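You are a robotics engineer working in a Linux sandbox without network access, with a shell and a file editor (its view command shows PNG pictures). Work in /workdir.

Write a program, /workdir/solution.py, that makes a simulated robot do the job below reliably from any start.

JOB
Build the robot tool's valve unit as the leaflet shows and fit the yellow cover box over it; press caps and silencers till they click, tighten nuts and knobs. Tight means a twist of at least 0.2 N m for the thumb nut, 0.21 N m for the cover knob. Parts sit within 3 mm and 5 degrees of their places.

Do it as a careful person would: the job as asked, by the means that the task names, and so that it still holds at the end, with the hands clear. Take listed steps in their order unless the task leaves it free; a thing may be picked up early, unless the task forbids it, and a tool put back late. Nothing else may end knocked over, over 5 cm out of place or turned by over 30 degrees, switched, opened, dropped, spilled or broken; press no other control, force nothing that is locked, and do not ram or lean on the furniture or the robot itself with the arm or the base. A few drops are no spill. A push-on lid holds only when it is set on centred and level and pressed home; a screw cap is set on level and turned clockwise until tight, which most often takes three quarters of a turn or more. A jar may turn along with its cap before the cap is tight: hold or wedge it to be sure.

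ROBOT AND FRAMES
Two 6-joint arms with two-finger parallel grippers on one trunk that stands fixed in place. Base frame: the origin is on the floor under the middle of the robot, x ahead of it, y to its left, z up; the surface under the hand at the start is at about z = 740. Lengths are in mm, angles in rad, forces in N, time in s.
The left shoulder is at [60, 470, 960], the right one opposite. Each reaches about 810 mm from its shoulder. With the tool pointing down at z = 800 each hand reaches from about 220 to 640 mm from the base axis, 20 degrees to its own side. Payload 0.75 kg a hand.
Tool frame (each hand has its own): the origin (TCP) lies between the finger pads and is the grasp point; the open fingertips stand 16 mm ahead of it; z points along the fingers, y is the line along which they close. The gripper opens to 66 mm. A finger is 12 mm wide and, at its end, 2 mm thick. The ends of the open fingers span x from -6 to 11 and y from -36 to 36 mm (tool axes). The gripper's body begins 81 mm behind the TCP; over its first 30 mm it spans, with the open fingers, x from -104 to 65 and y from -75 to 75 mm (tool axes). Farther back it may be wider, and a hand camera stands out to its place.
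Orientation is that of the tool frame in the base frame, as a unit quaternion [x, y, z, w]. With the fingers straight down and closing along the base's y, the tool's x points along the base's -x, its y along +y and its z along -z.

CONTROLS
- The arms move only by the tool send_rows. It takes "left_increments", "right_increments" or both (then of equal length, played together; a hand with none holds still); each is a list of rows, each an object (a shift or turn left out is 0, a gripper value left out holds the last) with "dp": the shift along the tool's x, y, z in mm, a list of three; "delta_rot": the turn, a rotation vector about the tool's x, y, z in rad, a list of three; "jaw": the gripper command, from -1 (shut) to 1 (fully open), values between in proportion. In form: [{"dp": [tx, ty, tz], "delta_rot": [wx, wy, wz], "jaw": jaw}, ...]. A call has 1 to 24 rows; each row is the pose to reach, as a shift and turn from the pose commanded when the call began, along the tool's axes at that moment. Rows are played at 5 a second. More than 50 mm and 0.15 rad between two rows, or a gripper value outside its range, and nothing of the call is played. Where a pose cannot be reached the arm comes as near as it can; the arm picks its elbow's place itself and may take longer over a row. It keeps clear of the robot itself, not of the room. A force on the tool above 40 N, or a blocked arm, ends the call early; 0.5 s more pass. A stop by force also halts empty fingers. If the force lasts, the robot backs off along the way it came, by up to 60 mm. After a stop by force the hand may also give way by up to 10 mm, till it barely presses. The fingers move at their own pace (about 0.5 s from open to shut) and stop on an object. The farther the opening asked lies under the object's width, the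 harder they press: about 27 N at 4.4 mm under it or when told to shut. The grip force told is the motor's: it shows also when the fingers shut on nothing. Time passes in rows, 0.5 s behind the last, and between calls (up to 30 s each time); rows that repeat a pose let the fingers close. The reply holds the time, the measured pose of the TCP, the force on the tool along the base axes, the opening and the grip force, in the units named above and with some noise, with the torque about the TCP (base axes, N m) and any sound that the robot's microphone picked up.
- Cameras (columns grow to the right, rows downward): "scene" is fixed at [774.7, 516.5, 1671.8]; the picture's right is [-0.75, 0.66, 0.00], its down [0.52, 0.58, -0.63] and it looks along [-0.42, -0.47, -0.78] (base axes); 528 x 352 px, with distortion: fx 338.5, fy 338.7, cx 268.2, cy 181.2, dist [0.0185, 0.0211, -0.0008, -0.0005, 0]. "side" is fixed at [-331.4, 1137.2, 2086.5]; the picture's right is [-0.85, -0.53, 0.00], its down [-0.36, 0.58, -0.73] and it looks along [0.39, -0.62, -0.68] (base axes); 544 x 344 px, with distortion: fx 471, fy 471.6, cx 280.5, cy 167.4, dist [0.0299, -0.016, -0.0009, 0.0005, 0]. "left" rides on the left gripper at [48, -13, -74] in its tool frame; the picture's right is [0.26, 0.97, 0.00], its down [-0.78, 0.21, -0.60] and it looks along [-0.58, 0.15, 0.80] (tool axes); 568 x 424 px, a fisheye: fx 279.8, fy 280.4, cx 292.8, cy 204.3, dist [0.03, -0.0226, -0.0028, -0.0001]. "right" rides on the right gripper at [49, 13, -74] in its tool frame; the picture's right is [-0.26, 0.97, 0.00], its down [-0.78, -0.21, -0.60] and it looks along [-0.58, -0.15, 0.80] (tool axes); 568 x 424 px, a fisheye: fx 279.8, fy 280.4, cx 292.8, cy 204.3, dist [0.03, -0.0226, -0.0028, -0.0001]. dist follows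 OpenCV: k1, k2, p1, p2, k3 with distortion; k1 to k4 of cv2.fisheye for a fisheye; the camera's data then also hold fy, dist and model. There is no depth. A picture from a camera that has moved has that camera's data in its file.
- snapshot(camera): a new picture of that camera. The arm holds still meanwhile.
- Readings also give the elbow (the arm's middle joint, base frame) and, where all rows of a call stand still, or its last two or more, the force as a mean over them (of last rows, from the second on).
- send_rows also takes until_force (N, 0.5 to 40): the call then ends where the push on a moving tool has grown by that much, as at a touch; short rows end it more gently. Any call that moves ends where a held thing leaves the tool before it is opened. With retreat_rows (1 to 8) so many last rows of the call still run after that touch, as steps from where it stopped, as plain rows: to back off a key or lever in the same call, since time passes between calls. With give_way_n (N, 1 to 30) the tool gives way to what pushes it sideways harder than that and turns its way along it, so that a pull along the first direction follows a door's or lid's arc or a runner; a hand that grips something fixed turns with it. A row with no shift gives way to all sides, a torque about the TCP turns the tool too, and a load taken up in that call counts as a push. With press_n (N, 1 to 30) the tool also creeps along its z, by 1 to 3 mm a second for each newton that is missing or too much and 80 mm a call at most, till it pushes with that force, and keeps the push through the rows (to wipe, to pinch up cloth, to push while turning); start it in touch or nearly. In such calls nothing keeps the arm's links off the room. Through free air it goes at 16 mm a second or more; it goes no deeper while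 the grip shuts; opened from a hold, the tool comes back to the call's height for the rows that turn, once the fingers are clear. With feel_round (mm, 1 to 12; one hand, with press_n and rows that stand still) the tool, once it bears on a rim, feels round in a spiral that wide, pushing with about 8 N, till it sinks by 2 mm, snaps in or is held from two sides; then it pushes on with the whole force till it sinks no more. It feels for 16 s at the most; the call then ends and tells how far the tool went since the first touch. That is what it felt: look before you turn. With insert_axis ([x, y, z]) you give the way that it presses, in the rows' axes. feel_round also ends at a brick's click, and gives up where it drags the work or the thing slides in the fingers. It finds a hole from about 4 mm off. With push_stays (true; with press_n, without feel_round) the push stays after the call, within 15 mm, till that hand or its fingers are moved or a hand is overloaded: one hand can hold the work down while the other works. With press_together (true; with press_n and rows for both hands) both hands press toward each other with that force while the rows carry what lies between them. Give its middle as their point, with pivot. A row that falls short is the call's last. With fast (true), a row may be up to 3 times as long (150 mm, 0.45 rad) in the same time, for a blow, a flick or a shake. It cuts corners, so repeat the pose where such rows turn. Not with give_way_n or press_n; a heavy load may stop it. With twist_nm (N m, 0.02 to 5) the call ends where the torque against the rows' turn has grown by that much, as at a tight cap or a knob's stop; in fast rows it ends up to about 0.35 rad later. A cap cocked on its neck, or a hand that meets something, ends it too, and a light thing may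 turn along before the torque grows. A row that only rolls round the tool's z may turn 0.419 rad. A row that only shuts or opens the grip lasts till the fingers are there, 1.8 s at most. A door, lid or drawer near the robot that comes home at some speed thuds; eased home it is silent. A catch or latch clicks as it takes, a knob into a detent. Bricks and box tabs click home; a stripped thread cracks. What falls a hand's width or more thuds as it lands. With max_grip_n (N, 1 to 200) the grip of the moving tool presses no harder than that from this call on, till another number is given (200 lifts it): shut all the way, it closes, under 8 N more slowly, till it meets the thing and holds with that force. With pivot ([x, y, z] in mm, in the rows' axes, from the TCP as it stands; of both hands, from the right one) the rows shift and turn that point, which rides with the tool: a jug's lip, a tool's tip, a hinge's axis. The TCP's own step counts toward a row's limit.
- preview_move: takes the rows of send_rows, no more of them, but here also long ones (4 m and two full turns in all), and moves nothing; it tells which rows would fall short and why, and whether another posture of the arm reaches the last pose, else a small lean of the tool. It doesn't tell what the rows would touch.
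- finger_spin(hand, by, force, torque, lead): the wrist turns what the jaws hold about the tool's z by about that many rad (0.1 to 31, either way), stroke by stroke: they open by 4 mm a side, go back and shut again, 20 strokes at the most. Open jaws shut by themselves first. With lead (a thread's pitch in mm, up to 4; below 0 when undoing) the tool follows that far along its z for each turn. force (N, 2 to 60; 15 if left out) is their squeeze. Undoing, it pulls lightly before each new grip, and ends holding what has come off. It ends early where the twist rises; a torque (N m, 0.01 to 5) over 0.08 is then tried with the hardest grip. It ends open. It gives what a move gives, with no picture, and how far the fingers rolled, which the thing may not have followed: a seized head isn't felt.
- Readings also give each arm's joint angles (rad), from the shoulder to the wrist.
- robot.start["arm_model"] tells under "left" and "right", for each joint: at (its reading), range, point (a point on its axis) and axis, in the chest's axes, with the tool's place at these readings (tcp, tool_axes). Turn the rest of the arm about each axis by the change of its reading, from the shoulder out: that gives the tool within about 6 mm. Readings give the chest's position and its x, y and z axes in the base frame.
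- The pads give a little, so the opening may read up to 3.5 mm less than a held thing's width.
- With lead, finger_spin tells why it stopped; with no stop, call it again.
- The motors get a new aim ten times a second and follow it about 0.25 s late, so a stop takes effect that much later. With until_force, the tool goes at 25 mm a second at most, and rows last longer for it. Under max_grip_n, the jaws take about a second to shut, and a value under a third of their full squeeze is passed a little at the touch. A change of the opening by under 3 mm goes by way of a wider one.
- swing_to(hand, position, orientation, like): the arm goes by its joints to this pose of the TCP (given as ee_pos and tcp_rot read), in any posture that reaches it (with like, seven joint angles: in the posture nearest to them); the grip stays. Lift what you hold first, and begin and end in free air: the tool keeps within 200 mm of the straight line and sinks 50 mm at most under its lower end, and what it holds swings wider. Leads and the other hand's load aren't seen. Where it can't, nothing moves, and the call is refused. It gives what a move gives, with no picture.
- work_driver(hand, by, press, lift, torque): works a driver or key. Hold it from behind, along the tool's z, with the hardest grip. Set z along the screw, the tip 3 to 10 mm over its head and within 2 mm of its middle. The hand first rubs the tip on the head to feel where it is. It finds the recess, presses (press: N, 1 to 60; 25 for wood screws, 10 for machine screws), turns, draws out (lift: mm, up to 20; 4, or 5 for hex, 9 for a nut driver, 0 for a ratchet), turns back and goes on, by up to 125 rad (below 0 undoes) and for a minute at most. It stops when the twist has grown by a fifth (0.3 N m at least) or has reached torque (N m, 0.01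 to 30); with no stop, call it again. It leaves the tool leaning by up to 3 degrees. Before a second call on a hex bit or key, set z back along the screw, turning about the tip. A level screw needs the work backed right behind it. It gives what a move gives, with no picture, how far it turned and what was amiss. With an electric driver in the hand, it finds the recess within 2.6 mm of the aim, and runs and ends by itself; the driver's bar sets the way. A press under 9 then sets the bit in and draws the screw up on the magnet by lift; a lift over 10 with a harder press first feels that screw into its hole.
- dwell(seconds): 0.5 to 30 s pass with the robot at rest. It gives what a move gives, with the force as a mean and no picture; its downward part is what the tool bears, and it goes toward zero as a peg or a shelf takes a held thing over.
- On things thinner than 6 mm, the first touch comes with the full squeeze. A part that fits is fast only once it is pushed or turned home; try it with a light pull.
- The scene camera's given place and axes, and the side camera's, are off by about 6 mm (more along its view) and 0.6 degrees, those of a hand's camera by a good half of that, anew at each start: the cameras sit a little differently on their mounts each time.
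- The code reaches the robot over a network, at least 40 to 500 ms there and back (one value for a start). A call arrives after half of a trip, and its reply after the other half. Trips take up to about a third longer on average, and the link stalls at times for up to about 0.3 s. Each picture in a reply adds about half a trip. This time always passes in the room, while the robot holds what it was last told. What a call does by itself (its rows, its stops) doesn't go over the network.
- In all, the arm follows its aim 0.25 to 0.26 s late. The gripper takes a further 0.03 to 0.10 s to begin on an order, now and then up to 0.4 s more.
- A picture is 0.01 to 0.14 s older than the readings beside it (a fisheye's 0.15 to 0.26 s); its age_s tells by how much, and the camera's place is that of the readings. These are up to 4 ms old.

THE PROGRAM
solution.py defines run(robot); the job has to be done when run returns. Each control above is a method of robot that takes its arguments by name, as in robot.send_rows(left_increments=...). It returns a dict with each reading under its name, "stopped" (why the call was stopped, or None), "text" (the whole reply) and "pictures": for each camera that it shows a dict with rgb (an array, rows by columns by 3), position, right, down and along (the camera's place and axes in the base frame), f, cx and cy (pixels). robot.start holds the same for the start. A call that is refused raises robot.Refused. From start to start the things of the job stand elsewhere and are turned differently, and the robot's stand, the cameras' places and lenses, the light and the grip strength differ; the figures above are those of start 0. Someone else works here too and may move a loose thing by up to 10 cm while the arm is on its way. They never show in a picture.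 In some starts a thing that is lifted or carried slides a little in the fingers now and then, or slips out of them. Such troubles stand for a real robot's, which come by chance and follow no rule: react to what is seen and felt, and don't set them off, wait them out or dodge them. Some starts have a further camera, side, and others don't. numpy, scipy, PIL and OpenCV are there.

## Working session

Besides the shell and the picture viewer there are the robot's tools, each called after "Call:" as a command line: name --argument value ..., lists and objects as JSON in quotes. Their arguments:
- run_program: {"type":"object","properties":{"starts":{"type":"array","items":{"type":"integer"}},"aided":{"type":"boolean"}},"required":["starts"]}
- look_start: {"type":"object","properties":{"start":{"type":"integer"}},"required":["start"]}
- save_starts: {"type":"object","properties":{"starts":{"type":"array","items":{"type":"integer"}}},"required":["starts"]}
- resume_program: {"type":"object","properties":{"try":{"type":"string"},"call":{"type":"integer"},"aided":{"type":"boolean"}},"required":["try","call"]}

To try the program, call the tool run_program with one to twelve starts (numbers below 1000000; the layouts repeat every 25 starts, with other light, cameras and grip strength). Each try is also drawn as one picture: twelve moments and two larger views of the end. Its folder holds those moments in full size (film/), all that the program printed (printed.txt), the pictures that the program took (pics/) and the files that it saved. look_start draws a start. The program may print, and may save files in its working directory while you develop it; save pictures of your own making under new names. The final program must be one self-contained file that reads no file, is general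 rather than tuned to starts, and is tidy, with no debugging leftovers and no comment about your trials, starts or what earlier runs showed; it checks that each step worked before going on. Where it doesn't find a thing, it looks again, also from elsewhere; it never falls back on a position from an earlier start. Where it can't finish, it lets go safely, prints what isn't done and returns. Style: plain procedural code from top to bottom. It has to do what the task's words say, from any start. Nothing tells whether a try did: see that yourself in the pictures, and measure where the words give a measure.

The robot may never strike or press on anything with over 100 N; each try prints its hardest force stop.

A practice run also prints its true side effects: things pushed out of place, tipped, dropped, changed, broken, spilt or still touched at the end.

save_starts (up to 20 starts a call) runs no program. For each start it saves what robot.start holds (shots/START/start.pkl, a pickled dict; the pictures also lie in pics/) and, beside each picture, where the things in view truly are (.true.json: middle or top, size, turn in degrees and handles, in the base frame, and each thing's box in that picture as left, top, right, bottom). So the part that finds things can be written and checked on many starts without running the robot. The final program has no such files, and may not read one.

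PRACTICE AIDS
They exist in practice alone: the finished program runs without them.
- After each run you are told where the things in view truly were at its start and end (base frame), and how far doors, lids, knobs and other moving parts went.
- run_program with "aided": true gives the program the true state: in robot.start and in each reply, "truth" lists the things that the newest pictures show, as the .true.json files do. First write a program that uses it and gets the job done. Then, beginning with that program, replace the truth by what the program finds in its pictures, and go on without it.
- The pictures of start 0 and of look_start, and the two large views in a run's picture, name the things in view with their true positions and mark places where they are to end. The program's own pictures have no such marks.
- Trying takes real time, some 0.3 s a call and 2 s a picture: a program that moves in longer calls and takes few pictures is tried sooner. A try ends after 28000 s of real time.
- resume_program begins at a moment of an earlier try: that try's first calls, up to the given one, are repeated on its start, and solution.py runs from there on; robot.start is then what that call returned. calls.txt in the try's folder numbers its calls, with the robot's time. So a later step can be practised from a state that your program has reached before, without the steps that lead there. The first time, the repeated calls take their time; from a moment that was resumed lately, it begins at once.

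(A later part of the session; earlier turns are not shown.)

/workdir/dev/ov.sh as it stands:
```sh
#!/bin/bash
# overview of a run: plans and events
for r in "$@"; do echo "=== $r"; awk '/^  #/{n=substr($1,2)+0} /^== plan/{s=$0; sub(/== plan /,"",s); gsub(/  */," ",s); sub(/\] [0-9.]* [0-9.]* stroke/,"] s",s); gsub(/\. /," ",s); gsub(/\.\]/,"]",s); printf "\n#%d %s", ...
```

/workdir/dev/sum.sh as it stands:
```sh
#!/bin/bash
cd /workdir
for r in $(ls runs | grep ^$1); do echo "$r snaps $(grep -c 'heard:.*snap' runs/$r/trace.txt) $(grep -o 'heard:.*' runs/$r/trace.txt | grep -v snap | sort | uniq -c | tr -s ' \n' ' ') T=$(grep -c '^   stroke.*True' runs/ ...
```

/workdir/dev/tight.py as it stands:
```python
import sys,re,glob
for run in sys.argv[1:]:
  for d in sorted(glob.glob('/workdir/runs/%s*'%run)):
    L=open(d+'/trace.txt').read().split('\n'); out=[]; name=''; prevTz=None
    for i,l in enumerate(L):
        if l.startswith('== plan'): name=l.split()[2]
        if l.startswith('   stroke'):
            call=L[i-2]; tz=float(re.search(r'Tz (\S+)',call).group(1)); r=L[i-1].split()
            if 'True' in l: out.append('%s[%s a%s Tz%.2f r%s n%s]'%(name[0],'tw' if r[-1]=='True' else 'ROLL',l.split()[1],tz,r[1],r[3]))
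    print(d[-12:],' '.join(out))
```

Call:
run_program --starts '[763,788,793,794,783,770,772,773,774,775,776,777]'

```text
start 763: the program ran to its end; ended at 1903 s after 971 calls; force stops 0; side effects: none; picture: runs/041_start763/film.png
truly, at the start (base frame, mm): air valve middle [692.0, 478.0, 774.0], turned 8.0 degrees; solenoid coil middle [450.0, 456.0, 752.0], turned 101.0 degrees; air valve middle [643.0, 140.0, 774.0], turned 104.0 degrees; solenoid coil middle [452.0, 381.0, 752.0], turned 28.0 degrees; air valve middle [289.0, 236.0, 774.0], turned 11.0 degrees; solenoid coil middle [316.0, 153.0, 752.0], turned -173.0 degrees; blanking block middle [658.0, 284.0, 758.0], turned 146.0 degrees; clamp bar middle [341.0, 383.0, 756.0], turned -90.0 degrees; yellow cover middle [494.0, -295.0, 815.0], turned -176.0 degrees; coil cap middle [389.0, 443.0, 746.0], turned -73.0 degrees; coil cap middle [302.0, 295.0, 746.0], turned -100.0 degrees; coil cap middle [648.0, 412.0, 746.0], turned 72.0 degrees; thumb nut middle [371.0, -77.0, 747.0], turned -154.0 degrees; exhaust silencer middle [663.0, 221.0, 759.0], turned -137.0 degrees; cover knob middle [619.0, -77.0, 749.0], turned 142.0 degrees; thumb nut middle [486.0, -164.0, 747.0], turned -70.0 degrees
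truly, at the end (base frame, mm): air valve middle [482.0, 116.0, 814.0], turned -90.0 degrees; solenoid coil middle [495.0, 149.0, 828.0], turned 50.0 degrees; air valve middle [482.0, 52.0, 814.0], turned -90.0 degrees; solenoid coil middle [496.0, 116.0, 828.0], turned -32.0 degrees; air valve middle [482.0, 148.0, 814.0], turned -90.0 degrees; solenoid coil middle [495.0, 52.0, 828.0], turned 172.0 degrees; blanking block middle [482.0, 84.0, 798.0], turned 90.0 degrees; clamp bar middle [466.0, 101.0, 820.0], turned 90.0 degrees; yellow cover middle [495.0, 101.0, 827.0], turned -90.0 degrees; coil cap middle [495.0, 148.0, 846.0], turned -102.0 degrees; coil cap middle [495.0, 52.0, 846.0], turned -70.0 degrees; coil cap middle [495.0, 116.0, 846.0], turned 11.0 degrees; thumb nut middle [466.0, 176.0, 831.0], turned -173.0 degrees; exhaust silencer middle [533.0, 68.0, 797.0], turned -152.0 degrees; cover knob middle [525.0, 5.0, 869.0], turned 137.0 degrees; thumb nut middle [466.0, 24.0, 831.0], turned 26.0 degrees
The valve unit is built and covered.

start 788: the program ran to its end; ended at 1961 s after 1028 calls; force stops 0; side effects: none; picture: runs/041_start788/film.png
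truly, at the start (base frame, mm): air valve middle [692.0, 478.0, 774.0], turned 8.0 degrees; solenoid coil middle [450.0, 456.0, 752.0], turned 101.0 degrees; air valve middle [643.0, 140.0, 774.0], turned 104.0 degrees; solenoid coil middle [452.0, 381.0, 752.0], turned 28.0 degrees; air valve middle [289.0, 236.0, 774.0], turned 11.0 degrees; solenoid coil middle [316.0, 153.0, 752.0], turned -173.0 degrees; blanking block middle [658.0, 284.0, 758.0], turned 146.0 degrees; clamp bar middle [341.0, 383.0, 756.0], turned -90.0 degrees; yellow cover middle [494.0, -295.0, 815.0], turned -176.0 degrees; coil cap middle [389.0, 443.0, 746.0], turned -73.0 degrees; coil cap middle [302.0, 295.0, 746.0], turned -100.0 degrees; coil cap middle [648.0, 412.0, 746.0], turned 72.0 degrees; thumb nut middle [371.0, -77.0, 747.0], turned -154.0 degrees; exhaust silencer middle [663.0, 221.0, 759.0], turned -137.0 degrees; cover knob middle [619.0, -77.0, 749.0], turned 142.0 degrees; thumb nut middle [486.0, -164.0, 747.0], turned -70.0 degrees
truly, at the end (base frame, mm): air valve middle [482.0, 116.0, 814.0], turned -91.0 degrees; solenoid coil middle [496.0, 147.0, 828.0], turned 65.0 degrees; air valve middle [482.0, 52.0, 814.0], turned -90.0 degrees; solenoid coil middle [496.0, 116.0, 828.0], turned -39.0 degrees; air valve middle [482.0, 147.0, 814.0], turned -90.0 degrees; solenoid coil middle [495.0, 52.0, 828.0], turned -172.0 degrees; blanking block middle [482.0, 84.0, 798.0], turned 90.0 degrees; clamp bar middle [467.0, 100.0, 820.0], turned 90.0 degrees; yellow cover middle [495.0, 100.0, 827.0], turned -90.0 degrees; coil cap middle [495.0, 147.0, 846.0], turned -85.0 degrees; coil cap middle [495.0, 52.0, 846.0], turned -69.0 degrees; coil cap middle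 [495.0, 115.0, 846.0], turned 11.0 degrees; thumb nut middle [466.0, 176.0, 831.0], turned 167.0 degrees; exhaust silencer middle [533.0, 68.0, 797.0], turned -152.0 degrees; cover knob middle [525.0, 5.0, 869.0], turned 145.0 degrees; thumb nut middle [466.0, 24.0, 831.0], turned 42.0 degrees
The valve unit is built and covered.

start 793: the program ran to its end; ended at 1757 s after 943 calls; force stops 2, the hardest at 40 N; side effects: none; picture: runs/041_start793/film.png
truly, at the start (base frame, mm): air valve middle [498.0, 580.0, 751.0], turned 113.0 degrees; solenoid coil middle [417.0, 511.0, 752.0], turned -24.0 degrees; air valve middle [417.0, 302.0, 774.0], turned 97.0 degrees; solenoid coil middle [428.0, 362.0, 752.0], turned 106.0 degrees; air valve middle [648.0, 274.0, 774.0], turned 161.0 degrees; solenoid coil middle [403.0, 426.0, 752.0], turned -13.0 degrees; blanking block middle [686.0, 415.0, 758.0], turned -157.0 degrees; clamp bar middle [329.0, 351.0, 756.0], turned -92.0 degrees; yellow cover middle [437.0, -313.0, 815.0], turned -134.0 degrees; coil cap middle [640.0, 331.0, 746.0], turned 81.0 degrees; coil cap middle [234.0, 277.0, 746.0], turned -161.0 degrees; coil cap middle [619.0, 140.0, 746.0], turned 72.0 degrees; thumb nut middle [271.0, 216.0, 747.0], turned 68.0 degrees; exhaust silencer middle [562.0, 49.0, 759.0], turned -171.0 degrees; cover knob middle [366.0, -121.0, 749.0], turned -24.0 degrees; thumb nut middle [236.0, 155.0, 747.0], turned -91.0 degrees
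truly, at the end (base frame, mm): air valve middle [432.0, 52.0, 814.0], turned -90.0 degrees; solenoid coil middle [445.0, 52.0, 828.0], turned -20.0 degrees; air valve middle [432.0, 148.0, 814.0], turned -90.0 degrees; solenoid coil middle [446.0, 148.0, 828.0], turned 74.0 degrees; air valve middle [432.0, 116.0, 814.0], turned -90.0 degrees; solenoid coil middle [445.0, 115.0, 828.0], turned -83.0 degrees; blanking block middle [432.0, 84.0, 798.0], turned 90.0 degrees; clamp bar middle [416.0, 99.0, 820.0], turned 90.0 degrees; yellow cover middle [444.0, 101.0, 827.0], turned -90.0 degrees; coil cap middle [445.0, 116.0, 846.0], turned 41.0 degrees; coil cap middle [445.0, 148.0, 846.0], turned -160.0 degrees; thumb nut middle [416.0, 176.0, 831.0], turned 163.0 degrees; exhaust silencer middle [483.0, 68.0, 797.0], turned -171.0 degrees; cover knob middle [475.0, 195.0, 869.0], turned -86.0 degrees; thumb nut middle [416.0, 24.0, 831.0], turned 49.0 degrees; exhaust silencer middle [483.0, 132.0, 797.0], turned -169.0 degrees
The valve unit is built and covered.

start 794: the program ran to its end; ended at 1867 s after 905 calls; force stops 0; side effects: none; picture: runs/041_start794/film.png
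truly, at the start (base frame, mm): air valve middle [611.0, 200.0, 774.0], turned -65.0 degrees; solenoid coil middle [513.0, 591.0, 752.0], turned 13.0 degrees; air valve middle [310.0, 454.0, 774.0], turned -87.0 degrees; solenoid coil middle [611.0, 263.0, 752.0], turned -24.0 degrees; air valve middle [619.0, 484.0, 774.0], turned -36.0 degrees; solenoid coil middle [431.0, 370.0, 752.0], turned -127.0 degrees; blanking block middle [651.0, 354.0, 758.0], turned -93.0 degrees; clamp bar middle [324.0, 339.0, 756.0], turned -106.0 degrees; yellow cover middle [610.0, -314.0, 815.0], turned 61.0 degrees; coil cap middle [364.0, 488.0, 746.0], turned 75.0 degrees; coil cap middle [418.0, 480.0, 746.0], turned -92.0 degrees; coil cap middle [237.0, -13.0, 746.0], turned 154.0 degrees; thumb nut middle [302.0, -123.0, 747.0], turned 13.0 degrees; exhaust silencer middle [399.0, 533.0, 759.0], turned 47.0 degrees; cover knob middle [575.0, 89.0, 749.0], turned -163.0 degrees; thumb nut middle [512.0, -85.0, 747.0], turned -73.0 degrees
truly, at the end (base frame, mm): air valve middle [432.0, 52.0, 814.0], turned -89.0 degrees; solenoid coil middle [445.0, 115.0, 828.0], turned -62.0 degrees; air valve middle [432.0, 116.0, 814.0], turned -91.0 degrees; solenoid coil middle [445.0, 52.0, 828.0], turned 6.0 degrees; air valve middle [432.0, 148.0, 814.0], turned -90.0 degrees; solenoid coil middle [445.0, 148.0, 828.0], turned -158.0 degrees; blanking block middle [432.0, 84.0, 798.0], turned -90.0 degrees; clamp bar middle [417.0, 99.0, 820.0], turned 90.0 degrees; yellow cover middle [444.0, 101.0, 827.0], turned -90.0 degrees; coil cap middle [445.0, 116.0, 846.0], turned 16.0 degrees; coil cap middle [445.0, 148.0, 846.0], turned -138.0 degrees; coil cap middle [445.0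, 52.0, 846.0], turned -86.0 degrees; thumb nut middle [416.0, 176.0, 831.0], turned -23.0 degrees; exhaust silencer middle [483.0, 132.0, 797.0], turned 2.0 degrees; cover knob middle [475.0, 5.0, 869.0], turned -155.0 degrees; thumb nut middle [416.0, 24.0, 831.0], turned -22.0 degrees
The valve unit is built and covered.

start 783: the program ran to its end; ended at 1711 s after 800 calls; force stops 0; side effects: none; picture: runs/041_start783/film.png
truly, at the start (base frame, mm): air valve middle [419.0, 134.0, 774.0], turned 121.0 degrees; solenoid coil middle [288.0, 248.0, 752.0], turned -69.0 degrees; air valve middle [617.0, -63.0, 774.0], turned 84.0 degrees; solenoid coil middle [610.0, 94.0, 752.0], turned -95.0 degrees; air valve middle [734.0, 311.0, 774.0], turned 15.0 degrees; solenoid coil middle [302.0, 309.0, 752.0], turned -35.0 degrees; blanking block middle [362.0, 253.0, 758.0], turned 117.0 degrees; clamp bar middle [292.0, 122.0, 756.0], turned -108.0 degrees; yellow cover middle [525.0, -433.0, 815.0], turned -165.0 degrees; coil cap middle [636.0, 167.0, 746.0], turned 123.0 degrees; coil cap middle [447.0, 363.0, 746.0], turned 118.0 degrees; coil cap middle [358.0, 135.0, 746.0], turned 54.0 degrees; thumb nut middle [270.0, -166.0, 747.0], turned 56.0 degrees; exhaust silencer middle [431.0, 207.0, 759.0], turned 141.0 degrees; cover knob middle [611.0, 4.0, 749.0], turned -126.0 degrees; thumb nut middle [556.0, -224.0, 747.0], turned 176.0 degrees
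truly, at the end (base frame, mm): air valve middle [432.0, -2.0, 814.0], turned -90.0 degrees; solenoid coil middle [445.0, -2.0, 828.0], turned -37.0 degrees; air valve middle [432.0, -98.0, 814.0], turned -90.0 degrees; solenoid coil middle [445.0, -98.0, 828.0], turned -127.0 degrees; air valve middle [432.0, -34.0, 814.0], turned -89.0 degrees; solenoid coil middle [445.0, -34.0, 828.0], turned -35.0 degrees; blanking block middle [432.0, -66.0, 798.0], turned -90.0 degrees; clamp bar middle [415.0, -51.0, 820.0], turned -90.0 degrees; yellow cover middle [444.0, -51.0, 827.0], turned -90.0 degrees; coil cap middle [445.0, -98.0, 846.0], turned 94.0 degrees; coil cap middle [445.0, -2.0, 846.0], turned 88.0 degrees; coil cap middle [445.0, -34.0, 846.0], turned 40.0 degrees; thumb nut middle [416.0, 26.0, 831.0], turned 126.0 degrees; exhaust silencer middle [483.0, -18.0, 797.0], turned 125.0 degrees; cover knob middle [475.0, 45.0, 869.0], turned 97.0 degrees; thumb nut middle [416.0, -126.0, 831.0], turned -145.0 degrees
The valve unit is built and covered.

start 770: the program ran to its end; ended at 1614 s after 748 calls; force stops 0; side effects: none; picture: runs/041_start770/film.png
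truly, at the start (base frame, mm): air valve middle [329.0, 185.0, 774.0], turned -108.0 degrees; solenoid coil middle [484.0, 511.0, 752.0], turned 179.0 degrees; air valve middle [211.0, 417.0, 774.0], turned 90.0 degrees; solenoid coil middle [232.0, 13.0, 752.0], turned 128.0 degrees; air valve middle [386.0, 470.0, 774.0], turned 16.0 degrees; solenoid coil middle [547.0, 106.0, 752.0], turned -102.0 degrees; blanking block middle [567.0, 226.0, 758.0], turned 78.0 degrees; clamp bar middle [240.0, 260.0, 756.0], turned -90.0 degrees; yellow cover middle [482.0, -362.0, 815.0], turned 2.0 degrees; coil cap middle [310.0, 314.0, 746.0], turned -133.0 degrees; coil cap middle [344.0, 262.0, 746.0], turned 10.0 degrees; coil cap middle [315.0, 381.0, 746.0], turned -69.0 degrees; thumb nut middle [240.0, -197.0, 747.0], turned -92.0 degrees; exhaust silencer middle [197.0, 353.0, 759.0], turned 27.0 degrees; cover knob middle [538.0, -15.0, 749.0], turned 5.0 degrees; thumb nut middle [536.0, -133.0, 747.0], turned -23.0 degrees
truly, at the end (base frame, mm): air valve middle [382.0, 16.0, 814.0], turned -90.0 degrees; solenoid coil middle [395.0, 48.0, 828.0], turned 133.0 degrees; air valve middle [382.0, -48.0, 814.0], turned -90.0 degrees; solenoid coil middle [395.0, 16.0, 828.0], turned -142.0 degrees; air valve middle [382.0, 48.0, 814.0], turned -90.0 degrees; solenoid coil middle [395.0, -48.0, 828.0], turned -130.0 degrees; clamp bar middle [366.0, 0.0, 820.0], turned 90.0 degrees; yellow cover middle [395.0, -2.0, 827.0], turned -90.0 degrees; coil cap middle [395.0, 48.0, 846.0], turned -149.0 degrees; coil cap middle [395.0, 16.0, 846.0], turned -21.0 degrees; thumb nut middle [366.0, 76.0, 831.0], turned 65.0 degrees; exhaust silencer middle [433.0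, -32.0, 797.0], turned -168.0 degrees; cover knob middle [425.0, 95.0, 869.0], turned -164.0 degrees; thumb nut middle [366.0, -76.0, 831.0], turned -102.0 degrees; exhaust silencer middle [433.0, 32.0, 797.0], turned -14.0 degrees; cover knob middle [425.0, -95.0, 869.0], turned 108.0 degrees
The valve unit is built and covered.

start 772: the program ran to its end; ended at 1638 s after 886 calls; force stops 1, the hardest at 40 N; side effects: none; picture: runs/041_start772/film.png
truly, at the start (base frame, mm): air valve middle [631.0, 124.0, 774.0], turned -179.0 degrees; solenoid coil middle [351.0, 452.0, 752.0], turned 163.0 degrees; air valve middle [433.0, 564.0, 774.0], turned 0.0 degrees; solenoid coil middle [625.0, 567.0, 752.0], turned -8.0 degrees; air valve middle [693.0, 447.0, 774.0], turned 70.0 degrees; solenoid coil middle [274.0, 118.0, 752.0], turned 131.0 degrees; blanking block middle [228.0, 325.0, 758.0], turned -174.0 degrees; clamp bar middle [290.0, 360.0, 756.0], turned -90.0 degrees; yellow cover middle [581.0, -278.0, 815.0], turned 149.0 degrees; coil cap middle [411.0, 271.0, 746.0], turned -88.0 degrees; coil cap middle [438.0, 383.0, 746.0], turned -89.0 degrees; coil cap middle [608.0, 345.0, 746.0], turned 59.0 degrees; thumb nut middle [593.0, -71.0, 747.0], turned 60.0 degrees; exhaust silencer middle [240.0, 454.0, 759.0], turned -15.0 degrees; cover knob middle [334.0, -115.0, 749.0], turned 93.0 degrees; thumb nut middle [596.0, 213.0, 747.0], turned 72.0 degrees
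truly, at the end (base frame, mm): air valve middle [432.0, 116.0, 814.0], turned -90.0 degrees; solenoid coil middle [445.0, 148.0, 828.0], turned 113.0 degrees; air valve middle [432.0, 148.0, 814.0], turned -90.0 degrees; solenoid coil middle [445.0, 52.0, 828.0], turned -23.0 degrees; air valve middle [432.0, 51.0, 814.0], turned -90.0 degrees; solenoid coil middle [446.0, 115.0, 828.0], turned 131.0 degrees; blanking block middle [432.0, 84.0, 798.0], turned -90.0 degrees; clamp bar middle [416.0, 99.0, 820.0], turned 90.0 degrees; yellow cover middle [444.0, 100.0, 827.0], turned -90.0 degrees; coil cap middle [445.0, 51.0, 846.0], turned -103.0 degrees; coil cap middle [445.0, 116.0, 846.0], turned -119.0 degrees; coil cap middle [445.0, 148.0, 846.0], turned 44.0 degrees; thumb nut middle [416.0, 24.0, 831.0], turned 105.0 degrees; exhaust silencer middle [483.0, 132.0, 797.0], turned -45.0 degrees; cover knob middle [475.0, 195.0, 869.0], turned 29.0 degrees; thumb nut middle [416.0, 176.0, 831.0], turned -14.0 degrees
The valve unit is built and covered.

start 773: the program ran to its end; ended at 1712 s after 881 calls; force stops 1, the hardest at 40 N; side effects: none; picture: runs/041_start773/film.png
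truly, at the start (base frame, mm): air valve middle [606.0, 361.0, 751.0], turned -130.0 degrees; solenoid coil middle [631.0, 103.0, 752.0], turned 92.0 degrees; air valve middle [621.0, 198.0, 774.0], turned -44.0 degrees; solenoid coil middle [321.0, 273.0, 752.0], turned -95.0 degrees; air valve middle [386.0, 337.0, 774.0], turned -18.0 degrees; solenoid coil middle [352.0, 160.0, 752.0], turned -154.0 degrees; blanking block middle [414.0, 80.0, 758.0], turned 99.0 degrees; clamp bar middle [263.0, 182.0, 756.0], turned -86.0 degrees; yellow cover middle [581.0, -493.0, 815.0], turned -54.0 degrees; coil cap middle [355.0, 64.0, 746.0], turned -143.0 degrees; coil cap middle [233.0, 37.0, 746.0], turned -37.0 degrees; coil cap middle [290.0, -166.0, 746.0], turned 142.0 degrees; thumb nut middle [245.0, -132.0, 747.0], turned 174.0 degrees; exhaust silencer middle [286.0, 5.0, 759.0], turned 119.0 degrees; cover knob middle [502.0, -305.0, 749.0], turned 102.0 degrees; thumb nut middle [348.0, -396.0, 747.0], turned 90.0 degrees
truly, at the end (base frame, mm): air valve middle [432.0, -148.0, 814.0], turned -90.0 degrees; solenoid coil middle [445.0, -149.0, 828.0], turned 77.0 degrees; air valve middle [432.0, -84.0, 814.0], turned -90.0 degrees; solenoid coil middle [445.0, -83.0, 828.0], turned -82.0 degrees; air valve middle [432.0, -52.0, 814.0], turned -89.0 degrees; solenoid coil middle [445.0, -52.0, 828.0], turned -114.0 degrees; blanking block middle [432.0, -116.0, 798.0], turned 90.0 degrees; clamp bar middle [415.0, -101.0, 820.0], turned -90.0 degrees; yellow cover middle [443.0, -102.0, 827.0], turned -90.0 degrees; coil cap middle [445.0, -148.0, 846.0], turned -143.0 degrees; coil cap middle [445.0, -84.0, 846.0], turned -157.0 degrees; coil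 cap middle [445.0, -52.0, 846.0], turned 126.0 degrees; thumb nut middle [416.0, -176.0, 831.0], turned -179.0 degrees; exhaust silencer middle [483.0, -68.0, 797.0], turned 104.0 degrees; cover knob middle [475.0, -5.0, 869.0], turned 120.0 degrees; thumb nut middle [416.0, -24.0, 831.0], turned 178.0 degrees
The valve unit is built and covered.

start 774: the program ran to its end; ended at 2165 s after 985 calls; force stops 1, the hardest at 40 N; side effects: none; picture: runs/041_start774/film.png
truly, at the start (base frame, mm): air valve middle [625.0, 158.0, 751.0], turned 67.0 degrees; solenoid coil middle [342.0, 436.0, 752.0], turned -30.0 degrees; air valve middle [390.0, 227.0, 774.0], turned 44.0 degrees; solenoid coil middle [382.0, 364.0, 752.0], turned 52.0 degrees; air valve middle [490.0, 466.0, 774.0], turned 150.0 degrees; solenoid coil middle [434.0, 116.0, 752.0], turned 110.0 degrees; blanking block middle [728.0, 346.0, 758.0], turned 43.0 degrees; clamp bar middle [297.0, 252.0, 756.0], turned -91.0 degrees; yellow cover middle [402.0, -393.0, 815.0], turned -2.0 degrees; coil cap middle [240.0, 334.0, 746.0], turned -165.0 degrees; coil cap middle [429.0, 284.0, 746.0], turned 37.0 degrees; coil cap middle [349.0, 303.0, 746.0], turned -99.0 degrees; thumb nut middle [255.0, -78.0, 747.0], turned 112.0 degrees; exhaust silencer middle [590.0, 16.0, 759.0], turned 175.0 degrees; cover knob middle [407.0, -247.0, 749.0], turned 21.0 degrees; thumb nut middle [316.0, -245.0, 747.0], turned -8.0 degrees
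truly, at the end (base frame, mm): air valve middle [432.0, -98.0, 814.0], turned -90.0 degrees; solenoid coil middle [445.0, -98.0, 828.0], turned -130.0 degrees; air valve middle [432.0, -2.0, 814.0], turned -89.0 degrees; solenoid coil middle [445.0, -33.0, 828.0], turned -40.0 degrees; air valve middle [432.0, -34.0, 814.0], turned -90.0 degrees; solenoid coil middle [444.0, -1.0, 828.0], turned 111.0 degrees; blanking block middle [432.0, -66.0, 798.0], turned -90.0 degrees; clamp bar middle [416.0, -50.0, 820.0], turned 90.0 degrees; yellow cover middle [445.0, -51.0, 827.0], turned -90.0 degrees; coil cap middle [445.0, -98.0, 846.0], turned -89.0 degrees; coil cap middle [445.0, -2.0, 846.0], turned 21.0 degrees; coil cap middle [445.0, -34.0, 846.0], turned -98.0 degrees; thumb nut middle [416.0, 26.0, 831.0], turned 3.0 degrees; exhaust silencer middle [483.0, -18.0, 797.0], turned -151.0 degrees; cover knob middle [475.0, 45.0, 869.0], turned 122.0 degrees; thumb nut middle [416.0, -126.0, 831.0], turned 67.0 degrees
The valve unit is built and covered.

start 775: the program ran to its end; ended at 1540 s after 722 calls; force stops 0; side effects: none; picture: runs/041_start775/film.png
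truly, at the start (base frame, mm): air valve middle [545.0, -11.0, 774.0], turned -130.0 degrees; solenoid coil middle [209.0, 3.0, 752.0], turned 105.0 degrees; air valve middle [367.0, 374.0, 774.0], turned -144.0 degrees; solenoid coil middle [223.0, 234.0, 752.0], turned -164.0 degrees; air valve middle [613.0, 276.0, 774.0], turned 99.0 degrees; solenoid coil middle [343.0, 482.0, 752.0], turned -179.0 degrees; blanking block middle [569.0, 144.0, 758.0], turned 178.0 degrees; clamp bar middle [283.0, 192.0, 756.0], turned -97.0 degrees; yellow cover middle [327.0, -505.0, 815.0], turned -174.0 degrees; coil cap middle [366.0, 122.0, 746.0], turned 164.0 degrees; coil cap middle [220.0, -119.0, 746.0], turned -138.0 degrees; coil cap middle [217.0, -56.0, 746.0], turned -119.0 degrees; thumb nut middle [264.0, 43.0, 747.0], turned 176.0 degrees; exhaust silencer middle [312.0, 346.0, 759.0], turned 125.0 degrees; cover knob middle [510.0, -334.0, 749.0], turned 81.0 degrees; thumb nut middle [426.0, -303.0, 747.0], turned -157.0 degrees
truly, at the end (base frame, mm): air valve middle [382.0, -34.0, 814.0], turned -90.0 degrees; solenoid coil middle [395.0, -34.0, 828.0], turned -145.0 degrees; air valve middle [382.0, -2.0, 814.0], turned -90.0 degrees; solenoid coil middle [395.0, -98.0, 828.0], turned -80.0 degrees; air valve middle [382.0, -98.0, 814.0], turned -91.0 degrees; solenoid coil middle [395.0, -2.0, 828.0], turned 137.0 degrees; blanking block middle [382.0, -67.0, 798.0], turned 90.0 degrees; clamp bar middle [366.0, -51.0, 820.0], turned 90.0 degrees; yellow cover middle [394.0, -52.0, 827.0], turned -90.0 degrees; coil cap middle [395.0, -2.0, 846.0], turned 148.0 degrees; thumb nut middle [366.0, 26.0, 831.0], turned -153.0 degrees; exhaust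 silencer middle [433.0, -82.0, 797.0], turned 50.0 degrees; cover knob middle [425.0, 45.0, 869.0], turned 81.0 degrees; exhaust silencer middle [433.0, -18.0, 797.0], turned -76.0 degrees; cover knob middle [425.0, -145.0, 869.0], turned -31.0 degrees; white parts board middle [475.0, 250.0, 748.0], turned -90.0 degrees
The valve unit is built and covered.

start 776: the program ran to its end; ended at 1331 s after 642 calls; force stops 0; side effects: none; picture: runs/041_start776/film.png
truly, at the start (base frame, mm): air valve middle [416.0, 479.0, 774.0], turned -70.0 degrees; solenoid coil middle [627.0, 370.0, 752.0], turned -122.0 degrees; air valve middle [408.0, 415.0, 774.0], turned -93.0 degrees; solenoid coil middle [453.0, 351.0, 752.0], turned 12.0 degrees; air valve middle [633.0, 502.0, 774.0], turned 5.0 degrees; solenoid coil middle [610.0, 235.0, 752.0], turned -13.0 degrees; blanking block middle [624.0, 141.0, 758.0], turned -58.0 degrees; clamp bar middle [305.0, 309.0, 756.0], turned -118.0 degrees; yellow cover middle [531.0, -329.0, 815.0], turned -58.0 degrees; coil cap middle [286.0, 157.0, 746.0], turned 48.0 degrees; coil cap middle [416.0, 587.0, 746.0], turned -135.0 degrees; coil cap middle [350.0, 427.0, 746.0], turned 148.0 degrees; thumb nut middle [287.0, -44.0, 747.0], turned -35.0 degrees; exhaust silencer middle [566.0, 6.0, 759.0], turned 102.0 degrees; cover knob middle [439.0, -78.0, 749.0], turned -157.0 degrees; thumb nut middle [273.0, 56.0, 747.0], turned -72.0 degrees
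truly, at the end (base frame, mm): air valve middle [432.0, 148.0, 814.0], turned -90.0 degrees; solenoid coil middle [444.0, 116.0, 828.0], turned 177.0 degrees; air valve middle [432.0, 116.0, 814.0], turned -90.0 degrees; solenoid coil middle [445.0, 148.0, 828.0], turned -20.0 degrees; air valve middle [432.0, 52.0, 814.0], turned -90.0 degrees; solenoid coil middle [446.0, 52.0, 828.0], turned 20.0 degrees; blanking block middle [432.0, 84.0, 798.0], turned -91.0 degrees; clamp bar middle [417.0, 99.0, 820.0], turned 90.0 degrees; yellow cover middle [271.0, -55.0, 822.0], turned -90.0 degrees; coil cap middle [445.0, 51.0, 846.0], turned 63.0 degrees; coil cap middle [445.0, 148.0, 846.0], turned 165.0 degrees; coil cap middle [445.0, 116.0, 846.0], turned 76.0 degrees; thumb nut middle [416.0, 24.0, 831.0], turned 28.0 degrees; exhaust silencer middle [483.0, 68.0, 797.0], turned 147.0 degrees; cover knob middle [439.0, -78.0, 749.0], turned -157.0 degrees; thumb nut middle [416.0, 176.0, 831.0], turned 52.0 degrees
Not done: cover, knob

start 777: the program ran to its end; ended at 1562 s after 748 calls; force stops 0; side effects: none; picture: runs/041_start777/film.png
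truly, at the start (base frame, mm): air valve middle [504.0, 524.0, 774.0], turned 139.0 degrees; solenoid coil middle [674.0, 412.0, 752.0], turned -154.0 degrees; air valve middle [585.0, 309.0, 774.0], turned -48.0 degrees; solenoid coil middle [353.0, 312.0, 752.0], turned -48.0 degrees; air valve middle [581.0, 118.0, 774.0], turned -173.0 degrees; solenoid coil middle [680.0, 324.0, 752.0], turned 166.0 degrees; blanking block middle [414.0, 248.0, 758.0], turned -13.0 degrees; clamp bar middle [240.0, 310.0, 756.0], turned -90.0 degrees; yellow cover middle [376.0, -347.0, 815.0], turned 148.0 degrees; coil cap middle [572.0, 202.0, 746.0], turned -73.0 degrees; coil cap middle [291.0, 389.0, 746.0], turned 144.0 degrees; coil cap middle [224.0, 181.0, 746.0], turned -161.0 degrees; thumb nut middle [525.0, 74.0, 747.0], turned -132.0 degrees; exhaust silencer middle [524.0, -4.0, 759.0], turned -179.0 degrees; cover knob middle [228.0, -56.0, 749.0], turned 20.0 degrees; thumb nut middle [205.0, -161.0, 747.0], turned -166.0 degrees
truly, at the end (base frame, mm): air valve middle [382.0, 66.0, 814.0], turned -90.0 degrees; solenoid coil middle [395.0, 66.0, 828.0], turned 130.0 degrees; air valve middle [382.0, 98.0, 814.0], turned -90.0 degrees; solenoid coil middle [396.0, 98.0, 828.0], turned -66.0 degrees; air valve middle [382.0, 2.0, 814.0], turned -90.0 degrees; solenoid coil middle [395.0, 2.0, 828.0], turned -164.0 degrees; blanking block middle [382.0, 34.0, 798.0], turned -90.0 degrees; clamp bar middle [366.0, 50.0, 820.0], turned 90.0 degrees; yellow cover middle [396.0, 49.0, 827.0], turned -90.0 degrees; coil cap middle [395.0, 66.0, 846.0], turned -102.0 degrees; coil cap middle [395.0, 98.0, 846.0], turned 114.0 degrees; coil cap middle [395.0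, 2.0, 846.0], turned -23.0 degrees; thumb nut middle [366.0, 126.0, 831.0], turned -162.0 degrees; exhaust silencer middle [433.0, 18.0, 797.0], turned 150.0 degrees; cover knob middle [425.0, 145.0, 869.0], turned -59.0 degrees; thumb nut middle [366.0, -26.0, 831.0], turned 128.0 degrees
The valve unit is built and covered.
```

```bash
cd /workdir; dev/sum.sh 041; python dev/tight.py 041; grep -n "cover" runs/041_start776/trace.txt | cut -c1-260 | head -40; tail -60 runs/041_start776/trace.txt | cut -c1-240
```

```text
041_start763 snaps 5  T=8  height 0.1 gap 0.4 
 no
041_start770 snaps 5  T=8  height 0.2 gap 0.4 
#484 cap left cost 2.0 final w 18 tilt 16>16 [312 380 740] [392 -49 840] s 0 LOST
041_start772 snaps 5  T=8  height 0.3 gap 0.6 
#670 knob right cost 10.7 final w 29 tilt 35>35 [ 472 -111 740] [476 8 861] s 90 STOP pull38.3 pull0.0 0.6 0.9 1.2 1.6 1.9 2.2 2.5 2.8 3.1 3.4 3.7 4.1 4.4 4.7 5.0 5.3 5.6 5.9 6.2 6.6 6.9 7.1 7.4 7.6 7
041_start773 snaps 5  T=8  height 0.7 gap 1.0 
#584 knob right cost 9.9 final w 29 tilt 30>30 [ 503 -304 740] [476 -4 860] s 90 STOP pull-0.1 0.6 0.9 1.2 1.6 1.9 2.2 2.5 2.8 3.1 3.4 3.7 4.1 4.4 4.7 5.0 5.3 5.6 5.9 6.2 6.6 6.9 7.1 7.4 7.6 7.7T 7.9 
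041_start774 snaps 5  T=8  height 0.5 gap 0.7 
#199 valve right cost 1.4 final w 54 tilt 0>0 [240 60 740] [433 -96 780] s 0 SLIPPED STOP LOST
#892 knob right cost 3.0 final w 29 tilt 8>8 [ 492 -222 740] [ 476 -143 860] s 300 STOP pull1.5 2.1 3.1 4.2 5.2 6.2 7.1 7.4 7.6 7.8T 7.8T
041_start775 snaps 5  T=8  height 0.3 gap 0.3 
041_start776 snaps 5  T=4 
#509 cover left cost 4.8 final w 11 tilt 30>30 [270 -60 747] [447 96 752] s 0 SLIPPED STOP LOST LOST
041_start777 snaps 7  2 heard: pop  T=8  height 0.5 gap 0.7 
#61 silencer right cost 2.4 final w 15 tilt 24>24 [525 -3 740] [434 19 778] s 0 <snap> <pop>
#83 silencer left cost 1.7 final w 15 tilt 8>8 [434 19 778] [434 19 778] s 0 <snap> <pop> <snap>
041_start783 snaps 5  T=8  height 0.0 gap 0.3 
#268 thumb nut right cost 2.5 final w 26 tilt 0>0 [ 555 -225 740] [ 415 -127 824] s 315 pull1.1 1.7 2.6 3.5 4.4 5.2 5.6 5.8 6.0 6.2 6.4 6.5T 6.6T 5.6 5.8 6.0 6.2 STOP 6.4T 6.5T
041_start788 snaps 5  T=8  height 1.8 gap 3.3 height 0.0 gap 0.3 
 no
041_start793 snaps 5  T=8  height -0.0 gap 0.3 
#474 coil left cost 1.0 final w 26 tilt 8>8 [426 513 740] [455 54 816] s 0 LOST
#730 knob left cost 10.2 final w 29 tilt 30>30 [250 120 740] [485 7 860] s 90 STOP pull0.0 STOP 0.6 0.9 1.2 1.6 1.9 2.2 2.5 2.8 3.1 3.4 3.7 4.1 4.4 4.7 5.0 5.3 5.6 5.9 6.2 6.6 6.9 7.1 7.4 7.6T 7.7T
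041_start794 snaps 5  T=8  height 0.2 gap 0.7 
#542 knob left cost 9.4 REGRIP w 29 tilt 24>24 [573 89 740] [240 240 740] s 0 LOST
041_start763 t[tw a0.55 Tz-0.25 r0.8 n1.2] t[tw a0.57 Tz-0.23 r6.7 n0.7] t[tw a0.87 Tz-0.17 r2.2 n0.0] t[tw a0.00 Tz-0.20 r2.8 n-0.4] k[tw a1.20 Tz0.04 r1.0 n0.0] k[tw a0.11 Tz-0.25 r0.8 n1.2] k[tw a0.33 Tz-0.42 r0.7 n-0.1] k[tw a0.46 Tz-0.25 r0.6 n0.1]
041_start770 t[tw a0.22 Tz-0.12 r0.8 n0.0] t[tw a0.34 Tz-0.36 r0.7 n1.7] t[tw a0.65 Tz-0.24 r0.5 n-0.3] t[tw a0.34 Tz0.07 r0.6 n0.4] k[tw a1.20 Tz-0.02 r0.2 n0.0] k[tw a0.46 Tz-0.23 r3.1 n1.8] k[tw a1.09 Tz-0.21 r3.4 n1.5] k[tw a0.34 Tz-0.32 r2.0 n2.1]
041_start772 t[tw a0.44 Tz-0.12 r2.0 n1.2] t[tw a0.46 Tz-0.19 r1.1 n1.9] t[tw a0.98 Tz-0.21 r1.2 n0.0] t[tw a0.46 Tz-0.10 r0.6 n0.8] k[tw a0.55 Tz-0.25 r0.5 n0.0] k[tw a0.46 Tz-0.48 r1.9 n2.1] k[tw a0.33 Tz-0.27 r0.6 n0.2] k[tw a0.00 Tz-0.54 r0.3 n0.0]
041_start773 t[tw a0.44 Tz-0.12 r0.6 n0.0] t[tw a0.69 Tz-0.07 r2.5 n1.4] t[tw a0.98 Tz0.01 r1.7 n2.0] t[tw a0.23 Tz-0.12 r1.7 n1.0] k[tw a0.44 Tz-0.34 r2.1 n2.1] k[tw a0.00 Tz-0.06 r0.5 n-0.1] k[tw a1.20 Tz-0.15 r1.1 n0.0] k[tw a0.34 Tz-0.38 r1.0 n2.1]
041_start774 t[tw a0.76 Tz-0.10 r1.8 n-0.4] t[tw a0.69 Tz-0.50 r5.3 n-0.2] t[tw a0.65 Tz-0.11 r0.9 n-0.1] t[tw a0.00 Tz-0.05 r1.3 n-0.1] k[tw a0.76 Tz0.05 r18.0 n27.4] k[tw a0.11 Tz-0.37 r0.8 n-0.5] k[tw a0.76 Tz-0.33 r4.1 n2.2] k[tw a0.11 Tz-0.44 r0.4 n0.1]
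041_start775 t[tw a0.76 Tz-0.03 r0.8 n0.5] t[tw a0.11 Tz-0.06 r1.3 n0.4] t[tw a0.87 Tz-0.17 r2.3 n-0.1] t[tw a0.23 Tz-0.16 r1.1 n-0.1] k[tw a0.98 Tz-0.25 r0.9 n1.5] k[tw a0.34 Tz-0.33 r1.2 n1.7] k[tw a1.20 Tz-0.16 r0.3 n0.1] k[tw a0.34 Tz-0.40 r2.4 n2.2]
041_start776 t[tw a0.22 Tz-0.05 r0.3 n0.2] t[tw a0.23 Tz-0.18 r1.2 n0.4] t[tw a0.55 Tz-0.24 r0.7 n0.0] t[tw a0.23 Tz-0.21 r0.4 n0.1]
041_start777 t[tw a0.55 Tz0.03 r2.1 n0.0] t[ROLL a0.80 Tz0.27 r3.7 n1.0] t[tw a1.09 Tz-0.27 r0.8 n1.8] t[tw a0.69 Tz-0.18 r1.2 n1.8] k[tw a1.09 Tz-0.21 r1.8 n1.5] k[tw a0.11 Tz-0.32 r0.1 n0.3] k[tw a0.98 Tz-0.28 r1.4 n0.4] k[tw a0.23 Tz-0.21 r1.2 n1.3]
041_start783 t[tw a0.22 Tz0.08 r0.1 n0.0] t[tw a0.80 Tz-0.27 r4.0 n1.0] t[ROLL a1.09 Tz-0.01 r15.0 n23.7] t[ROLL a0.80 Tz0.17 r7.4 n1.7] k[tw a0.55 Tz-0.19 r0.7 n1.6] k[tw a0.57 Tz-0.11 r2.1 n1.3] k[tw a1.20 Tz-0.25 r1.7 n1.5] k[tw a0.46 Tz-0.28 r1.2 n1.2]
041_start788 t[ROLL a1.20 Tz0.09 r4.9 n0.2] t[tw a0.46 Tz-0.12 r1.6 n0.6] t[tw a0.87 Tz-0.05 r0.6 n0.6] t[tw a0.46 Tz-0.17 r0.6 n-0.4] k[tw a0.44 Tz-0.25 r1.2 n1.7] k[tw a0.46 Tz-0.37 r1.0 n2.1] k[tw a0.22 Tz-0.17 r0.9 n-0.2] k[tw a0.23 Tz-0.34 r1.4 n0.7]
041_start793 t[tw a0.55 Tz-0.10 r0.6 n1.8] t[tw a0.57 Tz-0.15 r1.0 n1.9] t[tw a1.09 Tz-0.09 r1.1 n-0.1] t[tw a0.69 Tz0.00 r3.9 n1.0] k[tw a0.87 Tz-0.34 r0.5 n1.7] k[tw a0.11 Tz-0.29 r0.5 n0.0] k[tw a1.20 Tz-0.11 r2.6 n0.4] k[tw a0.34 Tz-0.37 r0.1 n2.3]
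041_start794 t[tw a0.22 Tz-0.19 r0.7 n0.0] t[tw a0.23 Tz-0.24 r0.9 n1.6] t[tw a0.76 Tz-0.38 r0.5 n-0.2] t[tw a0.57 Tz-0.47 r0.5 n0.0] k[tw a0.22 Tz-0.08 r0.5 n0.0] k[tw a0.11 Tz-0.32 r0.8 n-0.1] k[tw a0.65 Tz-0.51 r1.2 n2.2] k[tw a0.00 Tz-0.07 r1.0 n0.1]
75:part cover           [ 533.9 -331.9  813.9] yaw 32  mean 2.49 area 101421 share 0.88
766:== plan cover right cost 11.0 REGRIP w 11 tilt 0>0 [ 534. -332.  740.] [270. -60. 747.] 27.0 27.0 stroke 0
770:   fit cover 0.77 258 [ 0.55 -0.79 -0.12  0.22 -0.12 -0.02] [0.24 0.3  0.37 0.2  0.19 0.13]
771:   fit cover 0.77 258 [ 0.55 -0.79 -0.12  0.22 -0.12 -0.02] [0.24 0.3  0.37 0.2  0.19 0.13]
772:   fit cover 0.77 best
781:   fit cover 0.79 133 [-0.37 -0.22  0.56  0.4   0.05  0.26] [0.23 0.09 0.17 0.09 0.19 0.17]
786:== plan cover left cost 4.8 final w 11 tilt 30>30 [270. -60. 747.] [447.  96. 752.] 27.0 21.0 stroke 0
790:   fit cover 0.91 243 [ 2.38  1.23  0.39  0.8  -4.   -0.01] [0.2  0.62 0.56 0.26 0.25 0.17]
791:   fit cover 0.91 243 [ 2.38  1.23  0.39  0.8  -4.   -0.01] [0.2  0.62 0.56 0.26 0.25 0.17]
792:   fit cover 0.91 best
803:   LOST cover [273.98 -63.46 813.91]
872:   LOST cover None
  #587 picture 92 left
  #588 t=1231 l 10 survey_tour/travel [ 545.5  560.8 1008.9] off [ 0.1  4.6 -1.1] 0.6 deg F [23.  4.  5.] Tz 0.05 w 66.0 g 0.1   
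  #589 picture 93 left
  #590 t=1234 l  7 survey_tour/travel [ 398.1  614.5 1009.1] off [ 2.7 -1.8 -0.9] 0.4 deg F [13.  5.  4.] Tz 0.04 w 66.0 g 0.1   
  #591 picture 94 left
  #592 t=1237 l  9 survey_tour/travel [ 393.3  377.7 1011.3] off [-2.1  1.5  1.3] 0.6 deg F [13. -4.  3.] Tz 0.01 w 66.0 g 0.1   
  #593 picture 95 left
  #594 t=1240 l  8 survey_tour/travel [ 245.2  244.7 1011.9] off [-0.3 -1.5  1.9] 0.5 deg F [ 7. -9.  3.] Tz -0.02 w 66.0 g 0.1   
  #595 picture 96 left
  #596 t=1243 l 12 survey_tour/travel [ 243.2  517.4 1010.6] off [-2.3  1.2  0.6] 0.6 deg F [5. 0. 3.] Tz -0.01 w 66.0 g 0.0   
  #597 picture 97 left
  #598 t=1246 l  5 travel/travel [ 290.1  497.8 1009.4] off [ 0.1 -2.2 -0.6] 0.2 deg F [-8. -0. -5.] Tz -0.02 w 66.0 g 0.1   
  #599 t=1250 r 18 survey_tour/travel [ 450.2 -102.3 1010. ] off [-2.  -0.9  0. ] 0.4 deg F [-13. -12.  -4.] Tz 0.0 w 65.6 g 0.1   
  #600 picture 98 right
  #601 t=1253 r  7 survey_tour/travel [ 529.1 -257.3 1010.1] off [ 3.6 -3.5  0.1] 0.8 deg F [23.  9.  7.] Tz 0.01 w 65.6 g 0.0   
  #602 picture 99 right
  #603 t=1256 r 11 survey_tour/travel [ 245.6 -251.3 1009.5] off [ 0.2  2.4 -0.5] 0.5 deg F [7. 8. 3.] Tz 0.04 w 65.6 g 0.1   
  #604 picture 100 right
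  #605 t=1260 r 10 survey_tour/travel [ 246.4   -4.8 1011.4] off [ 0.9 -1.1  1.4] 0.5 deg F [ -7. -16.  -5.] Tz 0.0 w 65.6 g 0.1   
  #606 picture 101 right
   rough [272.97 -60.95 821.38] mean 1.1 61911.0
  #607 t=1263 r  8 <genexpr>/travel [ 219.4 -135.3 1079.4] off [ 0.7  0.9 -0.5] 0.6 deg F [ 5. 12.  5.] Tz -0.05 w 65.6 g 0.0   
  #608 picture 102 right
  #609 t=1266 r  9 <genexpr>/travel [ 179.4  -75.8 1082.5] off [-2.  -0.1  2.6] 0.5 deg F [ -3. -11.  -7.] Tz 0.02 w 65.6 g 0.0   
  #610 picture 103 right
  #611 t=1270 r 16 <genexpr>/travel [ 286.9 -154.4 1079.7] off [-0.8 -1.9 -0.2] 0.3 deg F [ 8. 10.  3.] Tz -0.01 w 65.6 g 0.0   
  #612 picture 104 right
   close [274.22 -59.35 821.91] tilt 4 mean 0.3 share 0.50 True
  #613 t=1276 r 19 travel/travel [ 290.6 -499.4 1012. ] off [0.6 0.6 2. ] 0.4 deg F [ 8. -1.  3.] Tz 0.01 w 65.6 g 0.1   
  #614 t=1279 l 13 survey_tour/travel [ 545.   286.2 1008.2] off [-0.4  0.  -1.8] 0.4 deg F [-20.   9.  -8.] Tz -0.05 w 66.0 g 0.1   
  #615 picture 105 left
  #616 t=1283 l 10 survey_tour/travel [ 546.1  559.  1009. ] off [ 0.6  2.8 -1. ] 0.5 deg F [22.  4.  5.] Tz 0.06 w 66.0 g 0.2   
  #617 picture 106 left
  #618 t=1285 l  7 survey_tour/travel [ 393.9  614.  1012. ] off [-1.6 -2.2  2. ] 0.4 deg F [13.  6.  4.] Tz 0.04 w 66.0 g 0.1   
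  #619 picture 107 left
  #620 t=1288 l  9 survey_tour/travel [ 393.9  372.4 1008. ] off [-1.5 -3.9 -2. ] 0.4 deg F [13. -3.  4.] Tz 0.02 w 66.0 g 0.1   
  #621 picture 108 left
  #622 t=1291 l  8 survey_tour/travel [ 245.7  246.4 1010.4] off [0.2 0.1 0.4] 0.5 deg F [ 8. -8.  4.] Tz 0.01 w 66.0 g 0.0   
  #623 picture 109 left
  #624 t=1295 l 12 survey_tour/travel [ 245.7  516.2 1012.5] off [ 0.3 -0.   2.5] 0.3 deg F [8. 2. 4.] Tz -0.02 w 66.0 g 0.1   
  #625 picture 110 left
  #626 t=1297 l  4 travel/travel [ 291.4  499.8 1009.6] off [ 1.4 -0.2 -0.4] 0.3 deg F [-8. -1. -4.] Tz 0.04 w 66.0 g 0.1   
  #627 t=1301 r 18 survey_tour/travel [ 450.2  -97.4 1007.6] off [-2.   4.  -2.4] 0.7 deg F [-18. -15.  -7.] Tz -0.03 w 65.6 g 0.0   
  #628 picture 111 right
  #629 t=1304 r  7 survey_tour/travel [ 526.7 -262.1 1008.9] off [ 1.3 -8.3 -1.1] 0.5 deg F [22.  9.  6.] Tz -0.01 w 65.6 g 0.1   
  #630 picture 112 right
  #631 t=1308 r 11 survey_tour/travel [ 243.7 -250.2 1010.9] off [-1.8  3.6  0.9] 0.4 deg F [8. 7. 3.] Tz 0.01 w 65.6 g 0.1   
  #632 picture 113 right
  #633 t=1311 r 10 survey_tour/travel [ 247.1   -5.6 1008.9] off [ 1.7 -1.8 -1.1] 0.2 deg F [ -7. -16.  -6.] Tz 0.04 w 65.6 g 0.0   
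  #634 picture 114 right
   rough [273.49 -59.42 822.92] mean 0.8 51471.0
  #635 t=1316 r 14 <genexpr>/travel [ 219.7 -134.7 1082.7] off [0.4 0.  1.2] 0.5 deg F [ 5. 11.  5.] Tz 0.0 w 65.6 g 0.0   
  #636 picture 115 right
  #637 t=1319 r  9 <genexpr>/travel [ 180.2  -73.9 1082.8] off [-1.7  0.3  1.3] 0.4 deg F [ -4. -11.  -7.] Tz 0.04 w 65.6 g 0.1   
  #638 picture 116 right
  #639 t=1323 r 16 <genexpr>/travel [ 289.3 -151.5 1080.3] off [ 1.  -0.5 -1.2] 0.2 deg F [ 8. 10.  4.] Tz -0.06 w 65.6 g 0.0   
  #640 picture 117 right
   close [274.31 -59.69 822.19] tilt 4 mean 0.6 share 0.54 True
  #641 t=1326 l  2 run/travel [ 290.2  500.8 1009.9] off [ 0.2  0.8 -0.1] 0.2 deg F [9. 0. 2.] Tz -0.03 w 66.0 g 0.0   
  #642 t=1330 r 19 run/travel [ 289.3 -500.  1009.9] off [-0.7  0.  -0.1] 0.2 deg F [ 8. -1.  4.] Tz -0.02 w 65.6 g 0.1   
```

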